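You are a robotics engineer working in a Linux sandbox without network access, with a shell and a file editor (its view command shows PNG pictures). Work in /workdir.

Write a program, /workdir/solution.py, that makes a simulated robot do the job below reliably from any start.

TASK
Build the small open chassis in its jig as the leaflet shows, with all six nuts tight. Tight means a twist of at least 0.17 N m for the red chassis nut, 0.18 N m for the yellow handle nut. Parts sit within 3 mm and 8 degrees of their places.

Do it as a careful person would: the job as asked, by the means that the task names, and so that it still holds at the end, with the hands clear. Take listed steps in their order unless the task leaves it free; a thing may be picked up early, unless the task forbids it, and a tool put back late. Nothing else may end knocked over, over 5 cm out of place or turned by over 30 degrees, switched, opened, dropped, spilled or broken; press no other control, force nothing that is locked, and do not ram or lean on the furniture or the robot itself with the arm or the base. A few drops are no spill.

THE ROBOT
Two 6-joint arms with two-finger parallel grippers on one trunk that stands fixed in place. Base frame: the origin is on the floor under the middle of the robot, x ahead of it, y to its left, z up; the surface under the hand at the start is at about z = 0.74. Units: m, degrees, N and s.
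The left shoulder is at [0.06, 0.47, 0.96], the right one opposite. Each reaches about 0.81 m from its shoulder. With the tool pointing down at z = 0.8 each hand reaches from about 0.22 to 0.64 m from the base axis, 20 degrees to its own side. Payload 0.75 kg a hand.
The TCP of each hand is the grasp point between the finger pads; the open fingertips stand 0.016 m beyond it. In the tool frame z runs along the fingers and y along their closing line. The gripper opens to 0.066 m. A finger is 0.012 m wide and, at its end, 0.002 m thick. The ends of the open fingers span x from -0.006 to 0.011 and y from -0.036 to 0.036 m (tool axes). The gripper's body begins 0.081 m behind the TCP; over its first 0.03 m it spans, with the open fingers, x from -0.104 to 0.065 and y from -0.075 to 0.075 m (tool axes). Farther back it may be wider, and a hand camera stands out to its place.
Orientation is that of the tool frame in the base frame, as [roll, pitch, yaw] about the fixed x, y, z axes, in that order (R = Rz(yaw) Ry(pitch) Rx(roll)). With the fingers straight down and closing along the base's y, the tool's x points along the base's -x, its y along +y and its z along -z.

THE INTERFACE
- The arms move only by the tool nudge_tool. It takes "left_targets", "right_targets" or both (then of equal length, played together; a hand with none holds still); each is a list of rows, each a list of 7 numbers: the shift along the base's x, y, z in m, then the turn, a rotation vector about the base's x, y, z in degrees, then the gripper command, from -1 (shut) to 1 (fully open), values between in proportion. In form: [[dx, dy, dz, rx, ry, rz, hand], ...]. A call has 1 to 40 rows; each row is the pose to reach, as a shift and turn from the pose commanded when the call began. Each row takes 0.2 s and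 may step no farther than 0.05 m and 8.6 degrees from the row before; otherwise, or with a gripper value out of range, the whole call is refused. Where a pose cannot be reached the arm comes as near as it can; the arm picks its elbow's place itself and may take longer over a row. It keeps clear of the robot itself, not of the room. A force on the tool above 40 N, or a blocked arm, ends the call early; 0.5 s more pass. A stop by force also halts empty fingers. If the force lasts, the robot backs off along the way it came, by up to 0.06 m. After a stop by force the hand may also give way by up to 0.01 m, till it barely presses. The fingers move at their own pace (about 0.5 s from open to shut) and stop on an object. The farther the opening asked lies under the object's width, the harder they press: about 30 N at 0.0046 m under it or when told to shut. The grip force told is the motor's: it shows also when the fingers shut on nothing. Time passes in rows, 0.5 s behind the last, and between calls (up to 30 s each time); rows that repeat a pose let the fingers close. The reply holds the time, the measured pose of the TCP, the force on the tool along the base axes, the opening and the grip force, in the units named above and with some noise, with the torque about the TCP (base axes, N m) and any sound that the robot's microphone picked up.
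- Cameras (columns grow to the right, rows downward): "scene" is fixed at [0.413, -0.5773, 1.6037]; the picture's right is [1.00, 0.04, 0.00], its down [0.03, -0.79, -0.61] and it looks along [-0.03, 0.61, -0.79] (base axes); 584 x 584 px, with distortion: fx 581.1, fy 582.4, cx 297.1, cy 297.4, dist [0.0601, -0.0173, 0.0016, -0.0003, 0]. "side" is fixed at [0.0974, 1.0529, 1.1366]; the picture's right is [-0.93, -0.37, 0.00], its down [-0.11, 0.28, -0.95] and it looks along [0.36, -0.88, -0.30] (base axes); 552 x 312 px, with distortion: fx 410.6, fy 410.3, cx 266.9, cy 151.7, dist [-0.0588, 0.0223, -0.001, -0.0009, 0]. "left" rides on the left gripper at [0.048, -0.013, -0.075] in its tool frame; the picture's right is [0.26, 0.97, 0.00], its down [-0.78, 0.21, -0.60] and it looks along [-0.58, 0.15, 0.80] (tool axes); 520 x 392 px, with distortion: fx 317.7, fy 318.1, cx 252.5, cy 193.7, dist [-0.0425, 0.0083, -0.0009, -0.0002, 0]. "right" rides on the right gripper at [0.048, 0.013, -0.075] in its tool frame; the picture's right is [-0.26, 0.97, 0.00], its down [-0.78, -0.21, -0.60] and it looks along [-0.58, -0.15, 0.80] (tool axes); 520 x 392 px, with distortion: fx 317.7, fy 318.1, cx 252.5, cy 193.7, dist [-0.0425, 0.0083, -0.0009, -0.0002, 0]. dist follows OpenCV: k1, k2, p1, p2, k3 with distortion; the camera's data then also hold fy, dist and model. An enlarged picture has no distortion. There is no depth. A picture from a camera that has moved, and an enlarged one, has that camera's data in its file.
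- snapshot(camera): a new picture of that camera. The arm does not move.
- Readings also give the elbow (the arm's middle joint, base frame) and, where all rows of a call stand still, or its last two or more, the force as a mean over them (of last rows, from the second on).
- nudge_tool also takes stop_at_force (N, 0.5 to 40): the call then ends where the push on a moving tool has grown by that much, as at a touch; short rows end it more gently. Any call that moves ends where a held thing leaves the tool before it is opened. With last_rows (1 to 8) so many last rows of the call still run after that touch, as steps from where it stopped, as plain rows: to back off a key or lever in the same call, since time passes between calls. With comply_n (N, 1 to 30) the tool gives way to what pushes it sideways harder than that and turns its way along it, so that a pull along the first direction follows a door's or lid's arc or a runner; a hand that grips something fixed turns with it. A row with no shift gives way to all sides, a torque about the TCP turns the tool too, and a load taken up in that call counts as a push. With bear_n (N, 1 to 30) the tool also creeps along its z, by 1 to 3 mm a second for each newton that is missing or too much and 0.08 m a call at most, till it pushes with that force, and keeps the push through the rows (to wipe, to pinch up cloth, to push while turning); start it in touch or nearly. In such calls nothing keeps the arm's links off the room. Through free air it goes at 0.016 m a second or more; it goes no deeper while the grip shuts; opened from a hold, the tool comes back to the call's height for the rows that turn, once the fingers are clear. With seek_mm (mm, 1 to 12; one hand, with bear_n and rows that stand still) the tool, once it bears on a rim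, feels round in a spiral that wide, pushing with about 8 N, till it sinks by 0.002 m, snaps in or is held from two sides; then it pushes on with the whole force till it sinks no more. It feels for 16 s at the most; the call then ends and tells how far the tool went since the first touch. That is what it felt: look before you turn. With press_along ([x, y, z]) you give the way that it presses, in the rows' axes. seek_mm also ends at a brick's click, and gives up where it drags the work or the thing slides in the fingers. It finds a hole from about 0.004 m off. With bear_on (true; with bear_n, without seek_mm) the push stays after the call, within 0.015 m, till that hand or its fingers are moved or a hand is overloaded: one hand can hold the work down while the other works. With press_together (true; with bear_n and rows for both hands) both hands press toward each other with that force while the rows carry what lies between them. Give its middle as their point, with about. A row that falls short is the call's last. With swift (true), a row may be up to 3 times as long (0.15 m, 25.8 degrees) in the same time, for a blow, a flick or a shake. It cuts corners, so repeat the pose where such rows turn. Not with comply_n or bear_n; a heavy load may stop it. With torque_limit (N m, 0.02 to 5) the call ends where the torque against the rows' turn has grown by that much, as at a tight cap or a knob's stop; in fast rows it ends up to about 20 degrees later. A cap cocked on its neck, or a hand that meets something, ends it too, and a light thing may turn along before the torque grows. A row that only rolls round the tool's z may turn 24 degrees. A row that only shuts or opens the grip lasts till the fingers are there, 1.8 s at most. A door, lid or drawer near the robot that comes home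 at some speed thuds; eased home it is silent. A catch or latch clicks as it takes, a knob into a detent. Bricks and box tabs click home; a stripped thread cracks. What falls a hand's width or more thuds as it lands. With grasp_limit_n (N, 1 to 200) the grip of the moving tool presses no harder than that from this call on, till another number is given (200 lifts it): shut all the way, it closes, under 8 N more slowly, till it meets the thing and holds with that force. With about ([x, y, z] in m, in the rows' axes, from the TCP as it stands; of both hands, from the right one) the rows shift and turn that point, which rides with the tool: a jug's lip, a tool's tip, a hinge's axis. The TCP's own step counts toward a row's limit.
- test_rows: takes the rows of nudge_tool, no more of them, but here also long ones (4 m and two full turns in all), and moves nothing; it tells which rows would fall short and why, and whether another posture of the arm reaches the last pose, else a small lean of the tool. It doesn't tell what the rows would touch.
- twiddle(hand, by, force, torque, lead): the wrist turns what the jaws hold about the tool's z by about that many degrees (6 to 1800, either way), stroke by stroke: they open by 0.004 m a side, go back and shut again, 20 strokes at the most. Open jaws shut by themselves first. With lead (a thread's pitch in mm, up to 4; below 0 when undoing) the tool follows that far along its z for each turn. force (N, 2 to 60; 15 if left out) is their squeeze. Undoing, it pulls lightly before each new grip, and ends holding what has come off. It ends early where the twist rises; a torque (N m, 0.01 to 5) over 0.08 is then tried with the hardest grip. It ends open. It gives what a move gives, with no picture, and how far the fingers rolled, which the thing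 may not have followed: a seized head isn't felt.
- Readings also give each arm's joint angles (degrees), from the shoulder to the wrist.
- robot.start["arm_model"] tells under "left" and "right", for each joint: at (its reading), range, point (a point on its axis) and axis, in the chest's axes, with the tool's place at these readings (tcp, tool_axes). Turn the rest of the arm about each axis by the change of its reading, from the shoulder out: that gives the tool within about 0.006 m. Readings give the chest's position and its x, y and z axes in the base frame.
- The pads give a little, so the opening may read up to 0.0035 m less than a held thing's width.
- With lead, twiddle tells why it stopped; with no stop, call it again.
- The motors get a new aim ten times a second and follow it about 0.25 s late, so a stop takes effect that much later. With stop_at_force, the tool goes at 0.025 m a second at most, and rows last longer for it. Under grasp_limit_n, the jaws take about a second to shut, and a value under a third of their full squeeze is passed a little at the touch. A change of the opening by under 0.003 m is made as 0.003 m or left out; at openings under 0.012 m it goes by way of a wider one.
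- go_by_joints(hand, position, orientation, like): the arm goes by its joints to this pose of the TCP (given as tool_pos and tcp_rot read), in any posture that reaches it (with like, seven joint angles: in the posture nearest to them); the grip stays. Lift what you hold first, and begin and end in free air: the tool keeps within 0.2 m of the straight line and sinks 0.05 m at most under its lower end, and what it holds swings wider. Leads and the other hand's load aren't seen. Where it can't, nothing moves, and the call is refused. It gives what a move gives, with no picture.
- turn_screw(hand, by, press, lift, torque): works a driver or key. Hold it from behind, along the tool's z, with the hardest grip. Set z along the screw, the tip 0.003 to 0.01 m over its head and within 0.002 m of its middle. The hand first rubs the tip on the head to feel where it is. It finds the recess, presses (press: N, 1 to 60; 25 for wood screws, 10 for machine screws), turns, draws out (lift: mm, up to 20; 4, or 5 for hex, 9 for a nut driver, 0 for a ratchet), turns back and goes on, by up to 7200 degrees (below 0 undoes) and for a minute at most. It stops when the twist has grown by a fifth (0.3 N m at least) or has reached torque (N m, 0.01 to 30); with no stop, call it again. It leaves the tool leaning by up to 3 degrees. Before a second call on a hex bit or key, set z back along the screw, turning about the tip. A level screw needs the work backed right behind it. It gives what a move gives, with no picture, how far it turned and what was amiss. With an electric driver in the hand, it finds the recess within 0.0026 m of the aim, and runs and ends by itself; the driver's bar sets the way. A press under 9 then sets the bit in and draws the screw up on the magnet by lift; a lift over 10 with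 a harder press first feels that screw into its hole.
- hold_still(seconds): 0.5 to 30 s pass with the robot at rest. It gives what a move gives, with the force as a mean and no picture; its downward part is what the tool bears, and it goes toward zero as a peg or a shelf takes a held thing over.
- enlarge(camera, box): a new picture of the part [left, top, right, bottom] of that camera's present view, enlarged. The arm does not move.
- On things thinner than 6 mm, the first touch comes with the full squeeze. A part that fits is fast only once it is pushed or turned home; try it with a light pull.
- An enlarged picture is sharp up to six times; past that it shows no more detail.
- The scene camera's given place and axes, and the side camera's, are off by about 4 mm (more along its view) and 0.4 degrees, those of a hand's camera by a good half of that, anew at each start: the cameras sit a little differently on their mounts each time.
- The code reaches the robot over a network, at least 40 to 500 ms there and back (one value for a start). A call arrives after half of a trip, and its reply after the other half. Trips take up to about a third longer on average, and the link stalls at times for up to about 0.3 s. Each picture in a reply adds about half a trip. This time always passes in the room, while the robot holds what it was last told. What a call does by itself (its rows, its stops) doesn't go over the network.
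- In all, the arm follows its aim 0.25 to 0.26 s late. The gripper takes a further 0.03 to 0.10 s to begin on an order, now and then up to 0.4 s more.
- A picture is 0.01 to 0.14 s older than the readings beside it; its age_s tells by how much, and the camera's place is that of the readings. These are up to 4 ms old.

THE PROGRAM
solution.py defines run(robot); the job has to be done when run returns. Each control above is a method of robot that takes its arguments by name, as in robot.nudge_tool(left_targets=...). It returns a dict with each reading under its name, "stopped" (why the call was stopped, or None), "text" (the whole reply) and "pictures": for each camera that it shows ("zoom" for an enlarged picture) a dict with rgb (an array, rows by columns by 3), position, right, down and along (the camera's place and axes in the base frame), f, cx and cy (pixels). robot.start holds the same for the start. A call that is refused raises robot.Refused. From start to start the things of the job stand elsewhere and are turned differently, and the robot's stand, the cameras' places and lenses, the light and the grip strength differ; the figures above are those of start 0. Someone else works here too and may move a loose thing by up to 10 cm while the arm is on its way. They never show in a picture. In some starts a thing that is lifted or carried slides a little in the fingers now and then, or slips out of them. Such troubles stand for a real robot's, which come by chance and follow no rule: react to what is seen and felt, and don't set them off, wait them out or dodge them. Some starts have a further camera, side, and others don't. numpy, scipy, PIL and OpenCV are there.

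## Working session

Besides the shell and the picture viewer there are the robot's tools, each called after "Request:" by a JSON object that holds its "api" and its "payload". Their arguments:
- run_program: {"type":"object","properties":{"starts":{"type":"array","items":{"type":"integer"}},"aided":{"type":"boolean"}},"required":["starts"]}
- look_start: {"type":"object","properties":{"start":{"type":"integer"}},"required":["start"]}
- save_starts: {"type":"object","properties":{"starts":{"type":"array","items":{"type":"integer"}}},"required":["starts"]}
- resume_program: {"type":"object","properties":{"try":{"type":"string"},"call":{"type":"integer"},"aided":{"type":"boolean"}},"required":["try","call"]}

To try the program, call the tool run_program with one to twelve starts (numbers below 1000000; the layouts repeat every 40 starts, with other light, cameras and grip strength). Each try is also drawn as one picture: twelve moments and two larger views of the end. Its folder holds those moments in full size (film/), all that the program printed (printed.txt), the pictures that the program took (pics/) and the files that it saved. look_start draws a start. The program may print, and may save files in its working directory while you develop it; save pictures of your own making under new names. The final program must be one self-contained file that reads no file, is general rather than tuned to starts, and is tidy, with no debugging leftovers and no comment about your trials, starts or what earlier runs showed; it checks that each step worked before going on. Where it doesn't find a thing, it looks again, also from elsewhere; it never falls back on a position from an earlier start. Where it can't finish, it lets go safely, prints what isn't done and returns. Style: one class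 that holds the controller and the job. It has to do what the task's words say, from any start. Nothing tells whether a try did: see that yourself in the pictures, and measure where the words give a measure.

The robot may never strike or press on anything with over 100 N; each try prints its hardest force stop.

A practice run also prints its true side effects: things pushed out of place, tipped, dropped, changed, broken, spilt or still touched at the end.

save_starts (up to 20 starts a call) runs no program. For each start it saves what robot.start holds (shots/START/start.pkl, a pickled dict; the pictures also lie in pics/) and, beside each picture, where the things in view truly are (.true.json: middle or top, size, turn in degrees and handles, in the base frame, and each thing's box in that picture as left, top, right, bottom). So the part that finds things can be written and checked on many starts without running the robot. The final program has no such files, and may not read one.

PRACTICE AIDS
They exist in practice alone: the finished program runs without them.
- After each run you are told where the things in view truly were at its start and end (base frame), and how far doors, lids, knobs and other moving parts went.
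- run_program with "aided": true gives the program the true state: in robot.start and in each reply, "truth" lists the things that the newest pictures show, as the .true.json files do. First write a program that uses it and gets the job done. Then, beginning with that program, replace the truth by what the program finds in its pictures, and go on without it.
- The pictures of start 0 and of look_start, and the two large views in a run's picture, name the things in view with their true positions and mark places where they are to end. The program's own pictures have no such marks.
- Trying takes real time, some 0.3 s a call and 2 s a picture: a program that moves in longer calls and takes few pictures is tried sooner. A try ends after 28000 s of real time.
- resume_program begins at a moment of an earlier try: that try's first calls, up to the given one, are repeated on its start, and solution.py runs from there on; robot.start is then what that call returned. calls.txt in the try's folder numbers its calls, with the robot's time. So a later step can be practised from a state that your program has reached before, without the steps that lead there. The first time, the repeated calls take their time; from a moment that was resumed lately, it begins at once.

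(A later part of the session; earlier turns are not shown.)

```bash
cd /workdir && ls -la && wc -l src/*.py && cat src/a_geom.py src/b_shapes.py
```

```text
total 137376
drwxr-xr-x  8 agent agent     4096 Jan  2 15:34 .
drwxr-xr-x 22 root  root      4096 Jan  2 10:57 ..
drwxr-xr-x  2 agent agent     4096 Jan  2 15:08 __pycache__
-rw-r--r--  1 agent agent      768 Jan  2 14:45 a1.py
-rw-r--r--  1 agent agent      379 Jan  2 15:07 build.py
-rw-r--r--  1 agent agent     1525 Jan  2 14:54 cal1.py
-rw-r--r--  1 agent agent     2399 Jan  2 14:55 cal2.py
-rw-r--r--  1 agent agent     2067 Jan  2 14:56 cal3.py
-rw-r--r--  1 agent agent 59173370 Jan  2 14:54 cal_008_start0.pkl
-rw-r--r--  1 agent agent 59173292 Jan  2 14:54 cal_008_start2.pkl
-rw-r--r--  1 agent agent      325 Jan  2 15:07 dev.py
-rw-r--r--  1 agent agent     1367 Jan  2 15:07 devtools.py
-rw-r--r--  1 agent agent     3250 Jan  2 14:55 dimfit.py
-rw-r--r--  1 agent agent     4062 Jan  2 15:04 dimparts.py
-rw-r--r--  1 agent agent     1158 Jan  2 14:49 dims.py
-rw-r--r--  1 agent agent     5827 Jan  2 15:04 dimshapes.py
-rw-r--r--  1 agent agent 22038624 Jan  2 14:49 dimviews.pkl
-rw-r--r--  1 agent agent     2116 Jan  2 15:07 exp1.py
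-rw-r--r--  1 agent agent     1646 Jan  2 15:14 exp2.py
-rw-r--r--  1 agent agent     1264 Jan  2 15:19 exp3.py
-rw-r--r--  1 agent agent     1259 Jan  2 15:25 exp4.py
-rw-r--r--  1 agent agent     1783 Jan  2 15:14 expbase.py
-rw-r--r--  1 agent agent     3689 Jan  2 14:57 fing.py
-rw-r--r--  1 agent agent     3362 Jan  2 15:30 jigs.pkl
-rw-r--r--  1 agent agent    57825 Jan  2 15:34 joined.py
-rw-r--r--  1 agent agent     4083 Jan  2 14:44 kin0.py
-rw-r--r--  1 agent agent     1505 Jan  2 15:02 lag1.py
-rw-r--r--  1 agent agent     1162 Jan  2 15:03 lag2.py
-rw-r--r--  1 agent agent      761 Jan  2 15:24 lag3.py
-rw-r--r--  1 agent agent      727 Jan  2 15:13 lag4.py
-rw-r--r--  1 agent agent      487 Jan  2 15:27 lag5.py
-rw-r--r--  1 agent agent      610 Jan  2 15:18 lag6.py
-rw-r--r--  1 agent agent      377 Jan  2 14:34 o1.py
-rw-r--r--  1 agent agent     1299 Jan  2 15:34 p1.py
drwxr-xr-x  2 agent agent     4096 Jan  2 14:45 pics
-rw-r--r--  1 agent agent      897 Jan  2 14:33 rect.py
drwxr-xr-x 21 agent agent     4096 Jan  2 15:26 runs
drwxr-xr-x 22 agent agent     4096 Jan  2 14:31 shots
-rw-r--r--  1 agent agent    49902 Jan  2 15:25 solution.py
drwxr-xr-x  2 agent agent     4096 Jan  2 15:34 src
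drwxr-xr-x  3 agent agent     4096 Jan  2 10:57 start0
-rw-r--r--  1 agent agent     2307 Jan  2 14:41 util.py
-rw-r--r--  1 agent agent      332 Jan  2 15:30 v1.py
-rw-r--r--  1 agent agent     1304 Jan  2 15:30 v2.py
-rw-r--r--  1 agent agent      923 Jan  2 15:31 v3.py
   86 src/a_geom.py
  133 src/b_shapes.py
  141 src/c_parts.py
  249 src/d_vision.py
  155 src/e_arm.py
  188 src/f1_motion.py
   91 src/f2_seeing.py
  120 src/f3_planning.py
 1163 total
"""Builds the small open chassis in its jig with two soft arms that are guided by their cameras."""
import functools
import itertools
from types import SimpleNamespace as Record

import cv2
import numpy as np
from scipy.spatial.transform import Rotation

MM = 1e-3
DEG = np.pi / 180
EX, EY, EZ = np.eye(3)
HANDS = ("left", "right")


# ---------------------------------------------------------------- poses

def rot_x(a):
    c, s = np.cos(a), np.sin(a)
    return np.array([[1, 0, 0], [0, c, -s], [0, s, c]])


def rot_y(a):
    c, s = np.cos(a), np.sin(a)
    return np.array([[c, 0, s], [0, 1, 0], [-s, 0, c]])


def rot_z(a):
    c, s = np.cos(a), np.sin(a)
    return np.array([[c, -s, 0], [s, c, 0], [0, 0, 1]])


def pose(position=(0, 0, 0), rotation=None):
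    result = np.eye(4)
    result[:3, 3] = position
    if rotation is not None:
        result[:3, :3] = rotation
    return result


def inverse(a):
    return pose(-a[:3, :3].T @ a[:3, 3], a[:3, :3].T)


def apply(a, points):
    return np.asarray(points) @ a[:3, :3].T + a[:3, 3]


def difference(a, b):
    """Shift and rotation vector, in world axes, that lead from pose b to pose a."""
    return np.r_[a[:3, 3] - b[:3, 3], Rotation.from_matrix(a[:3, :3] @ b[:3, :3].T).as_rotvec()]


def moved(a, step):
    """Pose a after a shift and a turn about its own origin, both in world axes."""
    return pose(a[:3, 3] + step[:3], cv2.Rodrigues(np.asarray(step[3:], float))[0] @ a[:3, :3])


def raised(a, height):
    return pose(a[:3, 3] + EZ * height, a[:3, :3])


def between(a, b, share):
    return moved(a, difference(b, a) * share)


def yaw_of(a):
    return np.arctan2(a[1, 0], a[0, 0])


def tilt_of(a):
    return np.arccos(np.clip(a[2, 2], -1, 1))


def wrap(angle, period=2 * np.pi):
    return (angle + period / 2) % period - period / 2


def unit(v):
    return v / np.maximum(np.linalg.norm(v, axis=-1, keepdims=True), 1e-12)


def norm(v):
    return np.linalg.norm(v, axis=-1)


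# ---------------------------------------------------------------- shapes (drawn in mm)
# A shape has edge samples, which are looked for in pictures, and convex solids, which hide and collide.

ANY, BLACK, RED, YELLOW, BLUE, ORANGE, WOOD, DARKER = range(8)
SIDES = 10


def new_shape():
    return Record(edges=[], solids=[])


def add_edge(shape, a, b, face1, face2, paint=ANY, radius=0.0, weight=1.0, spacing=1.0):
    """A straight edge between two faces; with a radius, a to b is the axis of its rounding.
    With one normal for both faces it is a mark on a face, darker on the left of a to b."""
    a, b = np.asarray(a, float), np.asarray(b, float)
    count = max(1, int(round(norm(b - a) / spacing)))
    for share in (np.arange(count) + 0.5) / count:
        shape.edges.append(np.r_[a + share * (b - a), unit(b - a), face1, face2, radius, 0, paint, weight])


def add_solid(shape, outline, low, high, frame=np.eye(4)):
    """A convex prism over a counter-clockwise outline."""
    outline = np.asarray(outline, float)
    run = unit(np.roll(outline, -1, 0) - outline)
    normals = np.vstack([np.c_[run[:, 1], -run[:, 0], np.zeros(len(run))], EZ, -EZ])
    offsets = np.r_[(normals[:-2, :2] * outline).sum(1), high, -low]
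    normals = normals @ frame[:3, :3].T
    planes = np.c_[normals, (offsets + normals @ frame[:3, 3]) * MM]
    corners = apply(frame, [[*p, z] for p in outline for z in (low, high)]) * MM
    shape.solids.append((planes[np.arange(SIDES) % len(planes)], corners))


def rectangle(x0, x1, y0, y1):
    return np.array([[x0, y0], [x1, y0], [x1, y1], [x0, y1]], float)


def ring(x, y, radius, count, phase=0.0):
    angles = np.arange(count) * 2 * np.pi / count + phase
    return np.c_[x + radius * np.cos(angles), y + radius * np.sin(angles)]


def add_prism(shape, outline, low, high, paint=ANY, frame=np.eye(4), solid=True, skip=(), rim=(1, 1), uprights=1.0):
    """The edges of a sharp prism; rim weighs its lower and upper outline, skip names sides without edges."""
    outline, turn = np.asarray(outline, float), frame[:3, :3]
    run = unit(np.roll(outline, -1, 0) - outline)
    normals = np.c_[run[:, 1], -run[:, 0], np.zeros(len(run))] @ turn.T
    for i, (p, q) in enumerate(zip(outline, np.roll(outline, -1, 0))):
        for z, up, weight in ((low, -1, rim[0]), (high, 1, rim[1])):
            if weight and i not in skip:
                add_edge(shape, *apply(frame, [[*p, z], [*q, z]]), normals[i], up * turn[:, 2], paint, weight=weight)
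        if uprights and i not in skip and (i - 1) % len(outline) not in skip:
            add_edge(shape, *apply(frame, [[*p, low], [*p, high]]), normals[i - 1], normals[i], paint, weight=uprights)
    if solid:
        add_solid(shape, outline, low, high, frame)


def add_mark(shape, outline, z, up=1, weight=1.0, paint=DARKER):
    """The rim of a dark hole in a level face."""
    outline = outline[::up]
    for p, q in zip(outline, np.roll(outline, -1, 0)):
        add_edge(shape, [*p, z], [*q, z], EZ * up, EZ * up, paint, weight=weight)


def add_hole(shape, x, radius, low, high):
    for z, up in ((low, -1), (high, 1)):
        add_mark(shape, ring(x, 0, radius * 1.0086, 24), z, up, weight=1.5)


def add_flanks(shape, x, radius, low, high, paint=ANY, weight=1.0):
    """The two outlines of an upright cylinder."""
    for z in np.linspace(low + 0.5, high - 0.5, int(high - low)):
        for side in (-1, 1):
            shape.edges.append(np.r_[x, 0, z, EZ, EX, EX, radius, side, paint, weight])
    add_solid(shape, ring(x, 0, radius, 8), low, high)


def add_stud(shape, x, radius, low, high, chamfer):
    add_flanks(shape, x, radius, low, high - chamfer)
    add_prism(shape, ring(x, 0, radius - chamfer, 12), high - chamfer, high, rim=(0, 1), uprights=0, solid=False)


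def add_rounded_block(shape, half_x, half_y, low, high, corner, bevel, paint, foot=0.3):
    """A block with rounded upright corners and a rounded upper edge."""
    arcs = []
    for k, (sx, sy) in enumerate(((1, 1), (-1, 1), (-1, -1), (1, -1))):
        centre = np.array([sx * (half_x - corner), sy * (half_y - corner), 0])
        arcs += [(centre, rot_z((k + t) * 90 * DEG)[:, 0]) for t in np.linspace(0, 1, 4)]
        add_edge(shape, centre + EZ * low, centre + EZ * (high - bevel), arcs[-4][1], arcs[-1][1], paint, corner, 0.7)
    for (c1, n1), (c2, n2) in zip(arcs, arcs[1:] + arcs[:1]):
        inner, top = corner - bevel, EZ * (high - bevel)
        add_edge(shape, c1 + n1 * inner + top, c2 + n2 * inner + top, unit(n1 + n2), EZ, paint, bevel)
        add_edge(shape, c1 + n1 * corner + EZ * low, c2 + n2 * corner + EZ * low, unit(n1 + n2), -EZ, paint, weight=foot)
    cut = 0.6 * corner
    outline = [[half_x, half_y - cut], [half_x - cut, half_y], [cut - half_x, half_y], [-half_x, half_y - cut]]
    add_solid(shape, np.vstack([outline, np.negative(outline)]), low, high - 0.3 * bevel)


def add_wedge(shape, near, far, edges=True):
    """A black taper between two level rectangles, each given as x0, x1, y0, y1, z."""
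    a, b = (np.c_[rectangle(*end[:4]), [end[4]] * 4] for end in (near, far))
    sides = unit(np.cross(np.roll(a, -1, 0) - a, b - a))
    sides *= np.sign(((a - (a + b).mean(0) / 2) * sides).sum(1))[:, None]
    up = EZ * np.sign(near[4] - far[4])
    for i in range(4 * edges):
        add_edge(shape, a[i], b[i], sides[i - 1], sides[i], BLACK, spacing=0.5)
        add_edge(shape, a[i], a[(i + 1) % 4], sides[i], up, BLACK, spacing=0.25)
    planes = np.c_[np.vstack([sides, up, -up]), np.r_[(sides * a).sum(1), up @ a[0], -up @ b[0]] * MM]
    shape.solids.append((planes[np.arange(SIDES) % 6], np.stack([a, b], 1).reshape(-1, 3) * MM))


def edge_cloud(hulls, spacing):
    """Points along the edges of prisms whose corners are listed in pairs, one from each end."""
    points = []
    for hull in hulls:
        for a, b in zip(np.vstack([hull[::2], hull]), np.vstack([hull[1::2], np.roll(hull, 2, 0)])):
            points.append(np.linspace(a, b, int(norm(b - a) / spacing) + 2))
    points = np.vstack(points)
    return points[np.unique((points / MM / 1.5).round(), axis=0, return_index=True)[1]]


def finish(shape, spacing=4 * MM):
    """Packs a drawn shape into arrays in metres."""
    rows = np.array(shape.edges).reshape(-1, 16)
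    corners = np.vstack([c for _, c in shape.solids])
    middles = np.array([c.mean(0) for _, c in shape.solids])
    return Record(point=rows[:, :3] * MM, tangent=rows[:, 3:6], face1=rows[:, 6:9], face2=rows[:, 9:12],
                  radius=rows[:, 12] * MM, side=rows[:, 13], paint=rows[:, 14].astype(int), weight=rows[:, 15],
                  planes=np.array([p for p, _ in shape.solids]), middles=middles,
                  cloud=edge_cloud([c for _, c in shape.solids], spacing),
                  reaches=np.array([norm(c - m).max() for (_, c), m in zip(shape.solids, middles)]),
                  low=corners.min(0), high=corners.max(0))
```

```bash
cd /workdir && cat src/c_parts.py src/d_vision.py
```

```text
# ---------------------------------------------------------------- the kit (mm; a part's origin is under its middle)

JIG_TOP, FOOT_TOP, STUD_TOP, RAIL, POST_TOP, UPRIGHT = 7.4, 14.3, 67.0, 20.0, 102.8, 60.0


def draw_jig():
    shape = new_shape()
    add_rounded_block(shape, 90, 125, 0, JIG_TOP, 8, 1, WOOD)
    for x, y in itertools.product((-60, 60), (-90, 90)):
        add_prism(shape, rectangle(x - 16.4, x + 16.4, y - 16.4, y + 16.4), JIG_TOP, JIG_TOP + 5, solid=False,
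                  rim=(0.5, 0.7), uprights=0.5)
        add_solid(shape, rectangle(x - 16.4, x + 16.4, y - 16.4, y + 16.4), 0, JIG_TOP + 4.4)
    for y in (-114, 114):
        add_mark(shape, ring(0, y, 4.5, 24), JIG_TOP + 0.5, paint=ANY)
    return finish(shape)


def draw_foot():
    shape = new_shape()
    add_rounded_block(shape, 12, 12, 2.8, FOOT_TOP, 2, 1.3, ANY, foot=1.0)
    add_rounded_block(shape, 12, 12, 0, 2.8, 2, 0.01, BLACK)
    add_stud(shape, 0, 2.97, FOOT_TOP, STUD_TOP, 0.9)
    return finish(shape)


def draw_rail(half):
    shape = new_shape()
    add_prism(shape, rectangle(20 - half, half - 20, -10, 10), 0, RAIL, BLACK, skip=(1, 3), rim=(0.3, 0.7))
    for k in (-1, 1):
        add_prism(shape, rectangle(*sorted((k * (half - 20), k * half)), -10, 10), 0, RAIL, rim=(0.5, 1))
        add_hole(shape, k * (half - 10), 3.3, 0, RAIL)
    return shape


def draw_long_rail():
    shape = draw_rail(100)
    for x in (-35, 35):
        add_stud(shape, x, 2.35, RAIL, 29.7, 0.8)
    return finish(shape)


def draw_cross_rail():
    shape = draw_rail(70)
    add_stud(shape, 0, 2.4, RAIL, POST_TOP, 0.8)
    for k in (-1, 1):
        add_prism(shape, rectangle(*sorted((k * 10.3, k * 13)), -9.4, 9.4), RAIL, 26.5, rim=(0.3, 0.3), uprights=0.3)
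    return finish(shape)


def draw_upright():
    shape = new_shape()
    turns = [rot_z(k * 90 * DEG) for k in range(4)]
    quarter = np.array([[10, -9], [10, -3.5], [2.8, -1], [2.8, 1], [10, 3.5], [10, 9]])
    add_prism(shape, np.vstack([quarter @ turn[:2, :2].T for turn in turns]), 0, UPRIGHT, solid=False, rim=(0.3, 1.5),
              uprights=0.3)
    for turn in turns:
        add_solid(shape, [[1, 2.8], [2.8, 1], [10, 3.5], [10, 9], [9, 10], [3.5, 10]], 0, UPRIGHT, pose(rotation=turn))
    add_solid(shape, rectangle(-4, 4, -4, 4), 0, UPRIGHT)
    bore = np.array([[2.87, -1.43], [2.87, 1.43]])
    add_mark(shape, np.vstack([bore @ turn[:2, :2].T for turn in turns]), UPRIGHT, weight=1.5)
    return finish(shape)


def draw_carrier():
    shape = new_shape()
    add_prism(shape, rectangle(-70, 70, -9, 9), 0, 9, BLUE, rim=(0.7, 1))
    for k in (-1, 1):
        add_hole(shape, k * 60, 3.1, 0, 9)
        add_prism(shape, ring(k * 38, 0, 3.5, 6), 9, 16, rim=(0.5, 0.5), uprights=0.5)
    return finish(shape)


def draw_handle():
    shape = new_shape()
    for k in (-1, 1):
        add_prism(shape, rectangle(*sorted((k * 79, k * 101)), -10, 10), 0, 10, ORANGE, skip=(2 + k,), rim=(0.7, 1))
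        add_hole(shape, k * 90, 3.45, 0, 10)
        add_prism(shape, rectangle(*sorted((k * 64, k * 79)), -8, 8), 0, 10, ORANGE, skip=(1, 3), rim=(0.7, 0.7))
        slope = pose([k * 48.3, 0, 17.6], rot_y(k * np.arctan2(25.2, 31.9)))
        add_prism(shape, rectangle(-20.3, 20.3, -8, 8), -5, 5, ORANGE, slope, skip=(1, 3), rim=(0.1, 0.1))
    add_prism(shape, rectangle(-32.4, 32.4, -8, 8), 25.2, 35.2, ORANGE, skip=(1, 3), rim=(0.3, 0.3))
    return finish(shape)


def draw_nut(radius, height, paint):
    shape = new_shape()
    add_prism(shape, ring(0, 0, radius, 48), 0, height, paint, solid=False, rim=(0.7, 1), uprights=0)
    add_flanks(shape, 0, radius + 0.3, 0, height, paint, 0.5)
    add_hole(shape, 0, 3.3, 0, height)
    return finish(shape)


def draw_leaflet():
    shape = new_shape()
    add_prism(shape, rectangle(0, 302, -212, 212), -3, 0, frame=pose(rotation=rot_y(-60 * DEG)), rim=(0, 1), uprights=0)
    add_solid(shape, [[2, 0], [190, 0], [153, 260]], -212, 212, pose(rotation=rot_x(90 * DEG)))
    return finish(shape, 8 * MM)


def draw_bench():
    """The table and the wall behind it, round the jig that is screwed to it."""
    shape = new_shape()
    add_solid(shape, rectangle(-232, 312, -1200, 1200), -100, 0)
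    add_solid(shape, rectangle(305, 500, -1200, 1200), -100, 1000)
    return finish(shape, 1.0)


SHAPES = dict(leaflet=draw_leaflet(), bench=draw_bench(),
              jig=draw_jig(), foot=draw_foot(), long=draw_long_rail(), cross=draw_cross_rail(), upright=draw_upright(),
              carrier=draw_carrier(), handle=draw_handle(), red=draw_nut(11.6, 11, RED), yellow=draw_nut(14.5, 11.8, YELLOW))


def new_body(kind, where):
    return Record(kind=kind, shape=SHAPES[kind], pose=where, place=None)


def new_kind(count, turns, width, tip, grips, holes, seat, meet, places, yaw=0):
    """turns: in how many ways it looks the same. It is held over its width, with the fingertips at the height tip,
    at one of the grips along it. Its holes meet what they go over at the height meet and end at seat; places are
    in the jig's frame."""
    return Record(count=count, turns=turns, width=width * MM, tip=tip * MM, grips=np.array(grips) * MM,
                  holes=np.array([[x * MM, 0, 0] for x in holes]), depth=(meet - seat) * MM,
                  places=[pose(np.array([x, y, seat]) * MM, rot_z(yaw * DEG)) for x, y in places])


CORNERS = [(60, 90), (60, -90), (-60, 90), (-60, -90)]
ENDS = [(0, 90), (0, -90)]
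LONG_SEAT = JIG_TOP + FOOT_TOP
CROSS_SEAT, STUD_TIP, POST_TIP = LONG_SEAT + RAIL, JIG_TOP + STUD_TOP, LONG_SEAT + RAIL + POST_TOP
HANDLE_SEAT = CROSS_SEAT + RAIL + UPRIGHT
KINDS = dict(
    foot=new_kind(4, 4, 24, 7.5, [0], [0], JIG_TOP, JIG_TOP + 5, CORNERS),
    long=new_kind(2, 2, 20, 6, range(-90, 91, 15), [-90, 90], LONG_SEAT, STUD_TIP, [(60, 0), (-60, 0)], 90),
    cross=new_kind(2, 2, 20, 6, range(-60, 61, 10), [-60, 60], CROSS_SEAT, STUD_TIP, ENDS),
    red=new_kind(4, 24, 24, 5, [0], [0], CROSS_SEAT + RAIL, STUD_TIP, CORNERS),
    carrier=new_kind(2, 2, 18, 2.5, range(-60, 61, 10), [-60, 60], CROSS_SEAT, LONG_SEAT + 29.7, [(0, 35), (0, -35)]),
    upright=new_kind(2, 4, 20, 44, [0], [0], CROSS_SEAT + RAIL, POST_TIP, ENDS),
    handle=new_kind(1, 2, 16, 24, range(-24, 25, 8), [-90, 90], HANDLE_SEAT, POST_TIP, [(0, 0)], 90),
    yellow=new_kind(2, 24, 30, 5, [0], [0], HANDLE_SEAT + 10, POST_TIP, ENDS))


# ---------------------------------------------------------------- looking at edges
# A view is a picture with a pinhole lens; its eye holds the camera's pose (x right, y down, z ahead).

def project(view, points):
    local = apply(inverse(view.eye.pose), points)
    depth = np.maximum(local[..., 2], 1e-3)
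    return local[..., :2] / depth[..., None] * view.f + view.centre, depth


def in_picture(view, pixels, border=0):
    size = np.array(view.rgb.shape[1::-1])
    return ((pixels >= border) & (pixels <= size - 1 - border)).all(-1)


def world_solids(bodies):
    """Planes, middles and sizes of the bodies' solids; a body's blur is how much larger it is taken to be."""
    planes, middles, reaches = [], [], []
    for body in bodies:
        normals = body.shape.planes[..., :3] @ body.pose[:3, :3].T
        grow = getattr(body, "blur", -0.3 * MM)
        planes.append(np.dstack([normals, body.shape.planes[..., 3] + normals @ body.pose[:3, 3] + grow]))
        middles.append(apply(body.pose, body.shape.middles))
        reaches.append(body.shape.reaches + 2 * max(grow, 0))
    return np.vstack(planes), np.vstack(middles), np.concatenate(reaches)


def hidden(points, origin, solids):
    """Which points a solid hides from the origin; one that holds the origin hides nothing."""
    planes, middles, reaches = solids
    rays = points - origin
    length = norm(rays)
    ahead = unit(rays) @ (middles - origin).T
    near = (norm(middles - origin) ** 2 - ahead ** 2 < reaches ** 2) & (ahead > -reaches)
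    ray, solid = np.nonzero(near & (ahead - reaches < length[:, None]))
    rate = np.einsum("nkj,nj->nk", planes[solid, :, :3], rays[ray])
    rate[np.abs(rate) < 1e-12] = 1e-12
    share = (planes[..., 3] - planes[..., :3] @ origin)[solid] / rate
    enter = np.where(rate < 0, share, 0).max(1)
    leave = np.where(rate > 0, share, 1).min(1)
    result = np.zeros(len(points), bool)
    result[ray[(enter > 0) & (enter < np.minimum(leave, 1))]] = True
    return result


def outline_points(shape, origin, pick):
    """Where the picked edge samples show from an origin in the shape's frame, and to which side their paint lies."""
    point, tangent, face1, face2 = shape.point[pick], shape.tangent[pick], shape.face1[pick], shape.face2[pick]
    radius, side = shape.radius[pick], shape.side[pick]
    sight = unit(origin - point)
    facing1, facing2 = (sight * face1).sum(1), (sight * face2).sum(1)
    across = unit(np.cross(tangent, sight))
    mark = (face1 * face2).sum(1) > 0.9999
    middle = unit(face1 + face2)
    outward = across * np.where(side != 0, side, np.where(mark, 1, np.sign((across * middle).sum(1))))[:, None]
    crease = (np.minimum(facing1, facing2) > 0) & ~mark
    shown = (np.maximum(facing1, facing2) > np.where(mark, 0.15, 0.03)) | (side != 0)
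    point = point + radius[:, None] * np.where(crease[:, None], middle, outward)
    weight = shape.weight[pick] * np.where(crease & (radius > 0.5 * MM), 0.15, 1.0)
    weight = weight * np.where(crease & (shape.paint[pick] == BLACK), 0.2, 1.0)
    return point, outward, shown, crease, weight


def visible_samples(view, body, solids, spacing=3.0):
    """The body's edge samples that the view should show, thinned to about one in so many pixels."""
    shape, origin = body.shape, view.eye.pose[:3, 3]
    scale = view.f * MM / max(norm(origin - body.pose[:3, 3]), 0.05)
    share = min(1.0, scale / spacing)
    pick = np.nonzero((np.arange(len(shape.point)) * 0.618034) % 1 < share)[0]
    local, outward, shown, crease, weight = outline_points(shape, apply(inverse(body.pose), origin), pick)
    world = apply(body.pose, local)
    pixels, depth = project(view, world)
    keep = np.nonzero(shown & (depth > 0.02) & in_picture(view, pixels, 4))[0]
    if solids is not None and len(keep):
        keep = keep[~hidden(world[keep], origin, solids)]
    ahead = project(view, world[keep] + 0.1 * MM * shape.tangent[pick[keep]] @ body.pose[:3, :3].T)[0]
    aside = project(view, world[keep] + 0.1 * MM * outward[keep] @ body.pose[:3, :3].T)[0]
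    run = unit(ahead - pixels[keep])
    normal = np.c_[run[:, 1], -run[:, 0]]
    normal *= np.where(((aside - pixels[keep]) * normal).sum(1) < 0, -1, 1)[:, None]
    return Record(view=view, body=body, pick=pick[keep], local=local[keep], pixels=pixels[keep], normal=normal,
                  paint=shape.paint[pick[keep]], crease=crease[keep], weight=weight[keep], scale=view.f / depth[keep])


def paint_match(paint, rgb):
    """How well colours (0 to 255, last axis) fit a paint, from 0 to 1."""
    r, g, b = np.moveaxis(rgb + 8.0, -1, 0)
    if paint == RED:
        value = np.minimum(r / g - 1.5, (b / g - 0.68) * 4)
    elif paint == YELLOW:
        value = np.minimum(g / b - 1.55, (g / r - 0.62) * 5)
    elif paint == BLUE:
        value = b / r - 1.45
    elif paint == ORANGE:
        value = np.minimum(np.minimum(r / g - 1.3, g / b - 1.05), (0.7 - g / r) * 5) * 1.5
    elif paint == WOOD:
        value = np.minimum((r / b - 1.1) * 3, np.minimum((g / r - 0.72) * 5, 2.2 - r / b))
    elif paint == BLACK:
        value = (75 - np.maximum(np.maximum(r, g), b)) / 60
    else:
        return np.ones(rgb.shape[:-1], np.float32)
    return np.clip(value / 0.35, 0, 1)


def find_steps(samples, reach, count=4):
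    """Searches across each sample for steps in colour; adds their offsets (pixels) and their merits."""
    half = int(np.ceil(reach)) + 3
    offsets = np.arange(-half, half + 1)
    spots = (samples.pixels[:, None] + offsets[:, None] * samples.normal[:, None]).astype(np.float32)
    run = samples.normal[:, None, ::-1].astype(np.float32) * np.float32([1.2, -1.2])
    colour = sum(cv2.remap(samples.view.smooth, spots + k * run, None, cv2.INTER_LINEAR, borderMode=cv2.BORDER_REPLICATE)
                 for k in (-1, 0, 1)) / 3
    slope = norm(colour[:, 2:] - colour[:, :-2])
    before, middle, after = slope[:, 1:-3], slope[:, 2:-2], slope[:, 3:-1]
    inner, outer = colour[:, 1:-5], colour[:, 5:-1]
    contrast = np.maximum(middle - samples.view.grain, 0) / (25 + colour[:, 3:-3].mean(-1))
    merit = contrast ** 2 / (contrast ** 2 + 0.1 ** 2) * (middle >= before) * (middle > after)
    for paint in np.unique(samples.paint[samples.paint != ANY]):
        rows = samples.paint == paint
        inside, outside = inner[rows], outer[rows]
        if paint == DARKER:
            fit = inside.sum(-1) < outside.sum(-1)
        else:
            beyond = paint_match(paint, outside)
            if paint == BLACK:
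                beyond = inside.sum(-1) > outside.sum(-1)
            fit = paint_match(paint, inside) * np.where(samples.crease[rows, None], beyond, 1 - 0.7 * beyond)
        merit[rows] *= 0.03 + 0.97 * fit
    place = offsets[3:-3] + np.clip(0.5 * (after - before) / np.maximum(2 * middle - before - after, 1e-6), -0.5, 0.5)
    best = np.argsort(-merit, axis=1)[:, :count]
    samples.offset = np.take_along_axis(place, best, 1)
    samples.merit = np.take_along_axis(merit, best, 1)


def match_steps(samples, spread):
    """Soft match of samples to their steps: misfit (pixels), trust in it, and the samples' world points."""
    world = apply(samples.body.pose, samples.local)
    slid = ((project(samples.view, world)[0] - samples.pixels) * samples.normal).sum(1)
    gaps = samples.offset - slid[:, None]
    odds = samples.merit * np.exp(-0.5 * (gaps / spread[:, None]) ** 2)
    total = odds.sum(1)
    return (odds * gaps).sum(1) / (total + 1e-12), total / (total + 0.2), world


def fit_edges(views, bodies, priors, others=(), start=3 * MM, spacing=3.0):
    """Moves bodies and eyes till the bodies' edges lie on those in the views.

    priors: (thing, expected pose, six deviations) for each body or eye that may move; others only hide things.
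    Leaves on each of these its covariance, and on each body the share and number of samples that were found."""
    slot = {id(thing): 6 * k for k, (thing, _, _) in enumerate(priors)}
    width, sets = start, []
    while True:
        last = width < 0.3 * MM
        solids = world_solids([*bodies, *others])
        sets = [visible_samples(v, b, solids, spacing if width < 1.5 * MM else 2 * spacing) for v in views for b in bodies]
        sets = [s for s in sets if len(s.pick)]
        for samples in sets:
            find_steps(samples, np.clip(2.5 * width * samples.scale.mean(), 3, 70))
        for shrink in (1.0, 0.85, 0.7, 0.6, 0.5):
            matrix, vector = np.zeros((6 * len(priors),) * 2), np.zeros(6 * len(priors))
            for thing, expected, deviations in priors:
                span = slice(slot[id(thing)], slot[id(thing)] + 6)
                matrix[span, span] += np.diag(np.asarray(deviations) ** -2.0)
                vector[span] += difference(expected, thing.pose) * np.asarray(deviations) ** -2.0
            for samples in sets:
                spread = np.maximum(width * shrink * samples.scale, 0.8)
                samples.misfit, samples.trust, world = match_steps(samples, spread)
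                eye = samples.view.eye
                tilt = (samples.normal * (samples.pixels - samples.view.centre)).sum(1) / samples.view.f
                push = (np.c_[samples.normal, -tilt] * samples.scale[:, None]) @ eye.pose[:3, :3].T
                free = [(thing, sign) for thing, sign in ((samples.body, 1), (eye, -1)) if id(thing) in slot]
                if not free:
                    continue
                rows = np.hstack([sign * np.c_[push, np.cross(world - thing.pose[:3, 3], push)] for thing, sign in free])
                index = np.concatenate([slot[id(thing)] + np.arange(6) for thing, _ in free])
                weight = samples.weight * samples.trust / (spread ** 2 + (0.25 * MM * samples.scale) ** 2)
                matrix[np.ix_(index, index)] += rows.T @ (rows * weight[:, None])
                vector[index] += rows.T @ (weight * samples.misfit)
            step = np.linalg.solve(matrix, vector)
            for thing, _, _ in priors:
                thing.pose = moved(thing.pose, step[slot[id(thing)]:slot[id(thing)] + 6])
        if last:
            break
        width *= 0.5
    covariance = np.linalg.inv(matrix)
    for thing, _, _ in priors:
        span = slice(slot[id(thing)], slot[id(thing)] + 6)
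        thing.covariance = covariance[span, span]
    for thing in [*bodies, *(v.eye for v in views)]:
        own = [s for s in sets if thing is s.body or thing is s.view.eye]
        thing.seen = sum((s.weight * s.trust).sum() for s in own)
        thing.match = thing.seen / (sum(s.weight.sum() for s in own) + 5)
    return sets


def make_view(picture, eye):
    rgb = np.ascontiguousarray(picture["rgb"][..., :3])
    smooth = cv2.GaussianBlur(rgb.astype(np.float32), (0, 0), 0.7)
    grain = 1.2 * np.median(norm(smooth[::4, 2::2] - smooth[::4, :-2:2]))
    return Record(rgb=rgb, smooth=smooth, grain=grain, eye=eye, f=picture["f"],
                  centre=np.array([picture["cx"], picture["cy"]]))


def camera_pose(picture):
    axes = np.array([picture["right"], picture["down"], picture["along"]], float).T
    return pose(picture["position"], Rotation.from_matrix(axes).as_matrix())


def aim_roughly(view, body, span):
    """Turns the view's eye by the picture shift, up to span at the body, that lays most of its edges on edges."""
    samples = visible_samples(view, body, None, 4)
    if len(samples.pick) < 10:
        return
    reach = int(span * samples.scale.mean())
    slopes = cv2.Sobel(view.smooth, -1, 1, 0), cv2.Sobel(view.smooth, -1, 0, 1)
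    sector = np.round(np.arctan2(samples.normal[:, 1], samples.normal[:, 0]) / np.pi * 8).astype(int) % 8
    votes = np.zeros((2 * reach + 1,) * 2, np.float32)
    for k in range(8):
        edges = np.pad(cv2.GaussianBlur(edge_strength(view.smooth, slopes, k * np.pi / 8), (0, 0), 2.0), reach)
        for (u, v), weight in zip(samples.pixels[sector == k].round().astype(int), samples.weight[sector == k]):
            votes += weight * edges[v:v + 2 * reach + 1, u:u + 2 * reach + 1]
    down, right = (np.array(np.unravel_index(votes.argmax(), votes.shape)) - reach) / view.f
    view.eye.pose = moved(view.eye.pose, np.r_[0, 0, 0, view.eye.pose[:3, :3] @ [down, -right, 0]])


def edge_strength(image, slopes, angle):
    """From 0 to 1, how clearly the image steps along the given direction."""
    c, s = np.float32(np.cos(angle)), np.float32(np.sin(angle))
    along, across = norm(slopes[0] * c + slopes[1] * s), norm(slopes[1] * c - slopes[0] * s)
    contrast = np.maximum(along - across, 0) / (25 + image.mean(-1))
    return contrast / (contrast + 0.5)


def plan_view(view, height, xs, ys):
    """The view laid flat on a level plane; rows run along xs, columns along ys. Also tells which cells it holds."""
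    points = np.stack(np.broadcast_arrays(xs[:, None], ys[None], height), -1)
    pixels, depth = project(view, points)
    image = cv2.remap(view.smooth, pixels.astype(np.float32), None, cv2.INTER_LINEAR, borderMode=cv2.BORDER_REPLICATE)
    return image, in_picture(view, pixels) & (depth > 0.02)


def box_corners(body):
    return apply(body.pose, list(itertools.product(*zip(body.shape.low, body.shape.high))))


def on_table(shift, turn, height=1e-5, tilt=1e-5):
    """Deviations of a pose that is free mainly in the table's plane."""
    return [shift, shift, height, tilt, tilt, turn]
```

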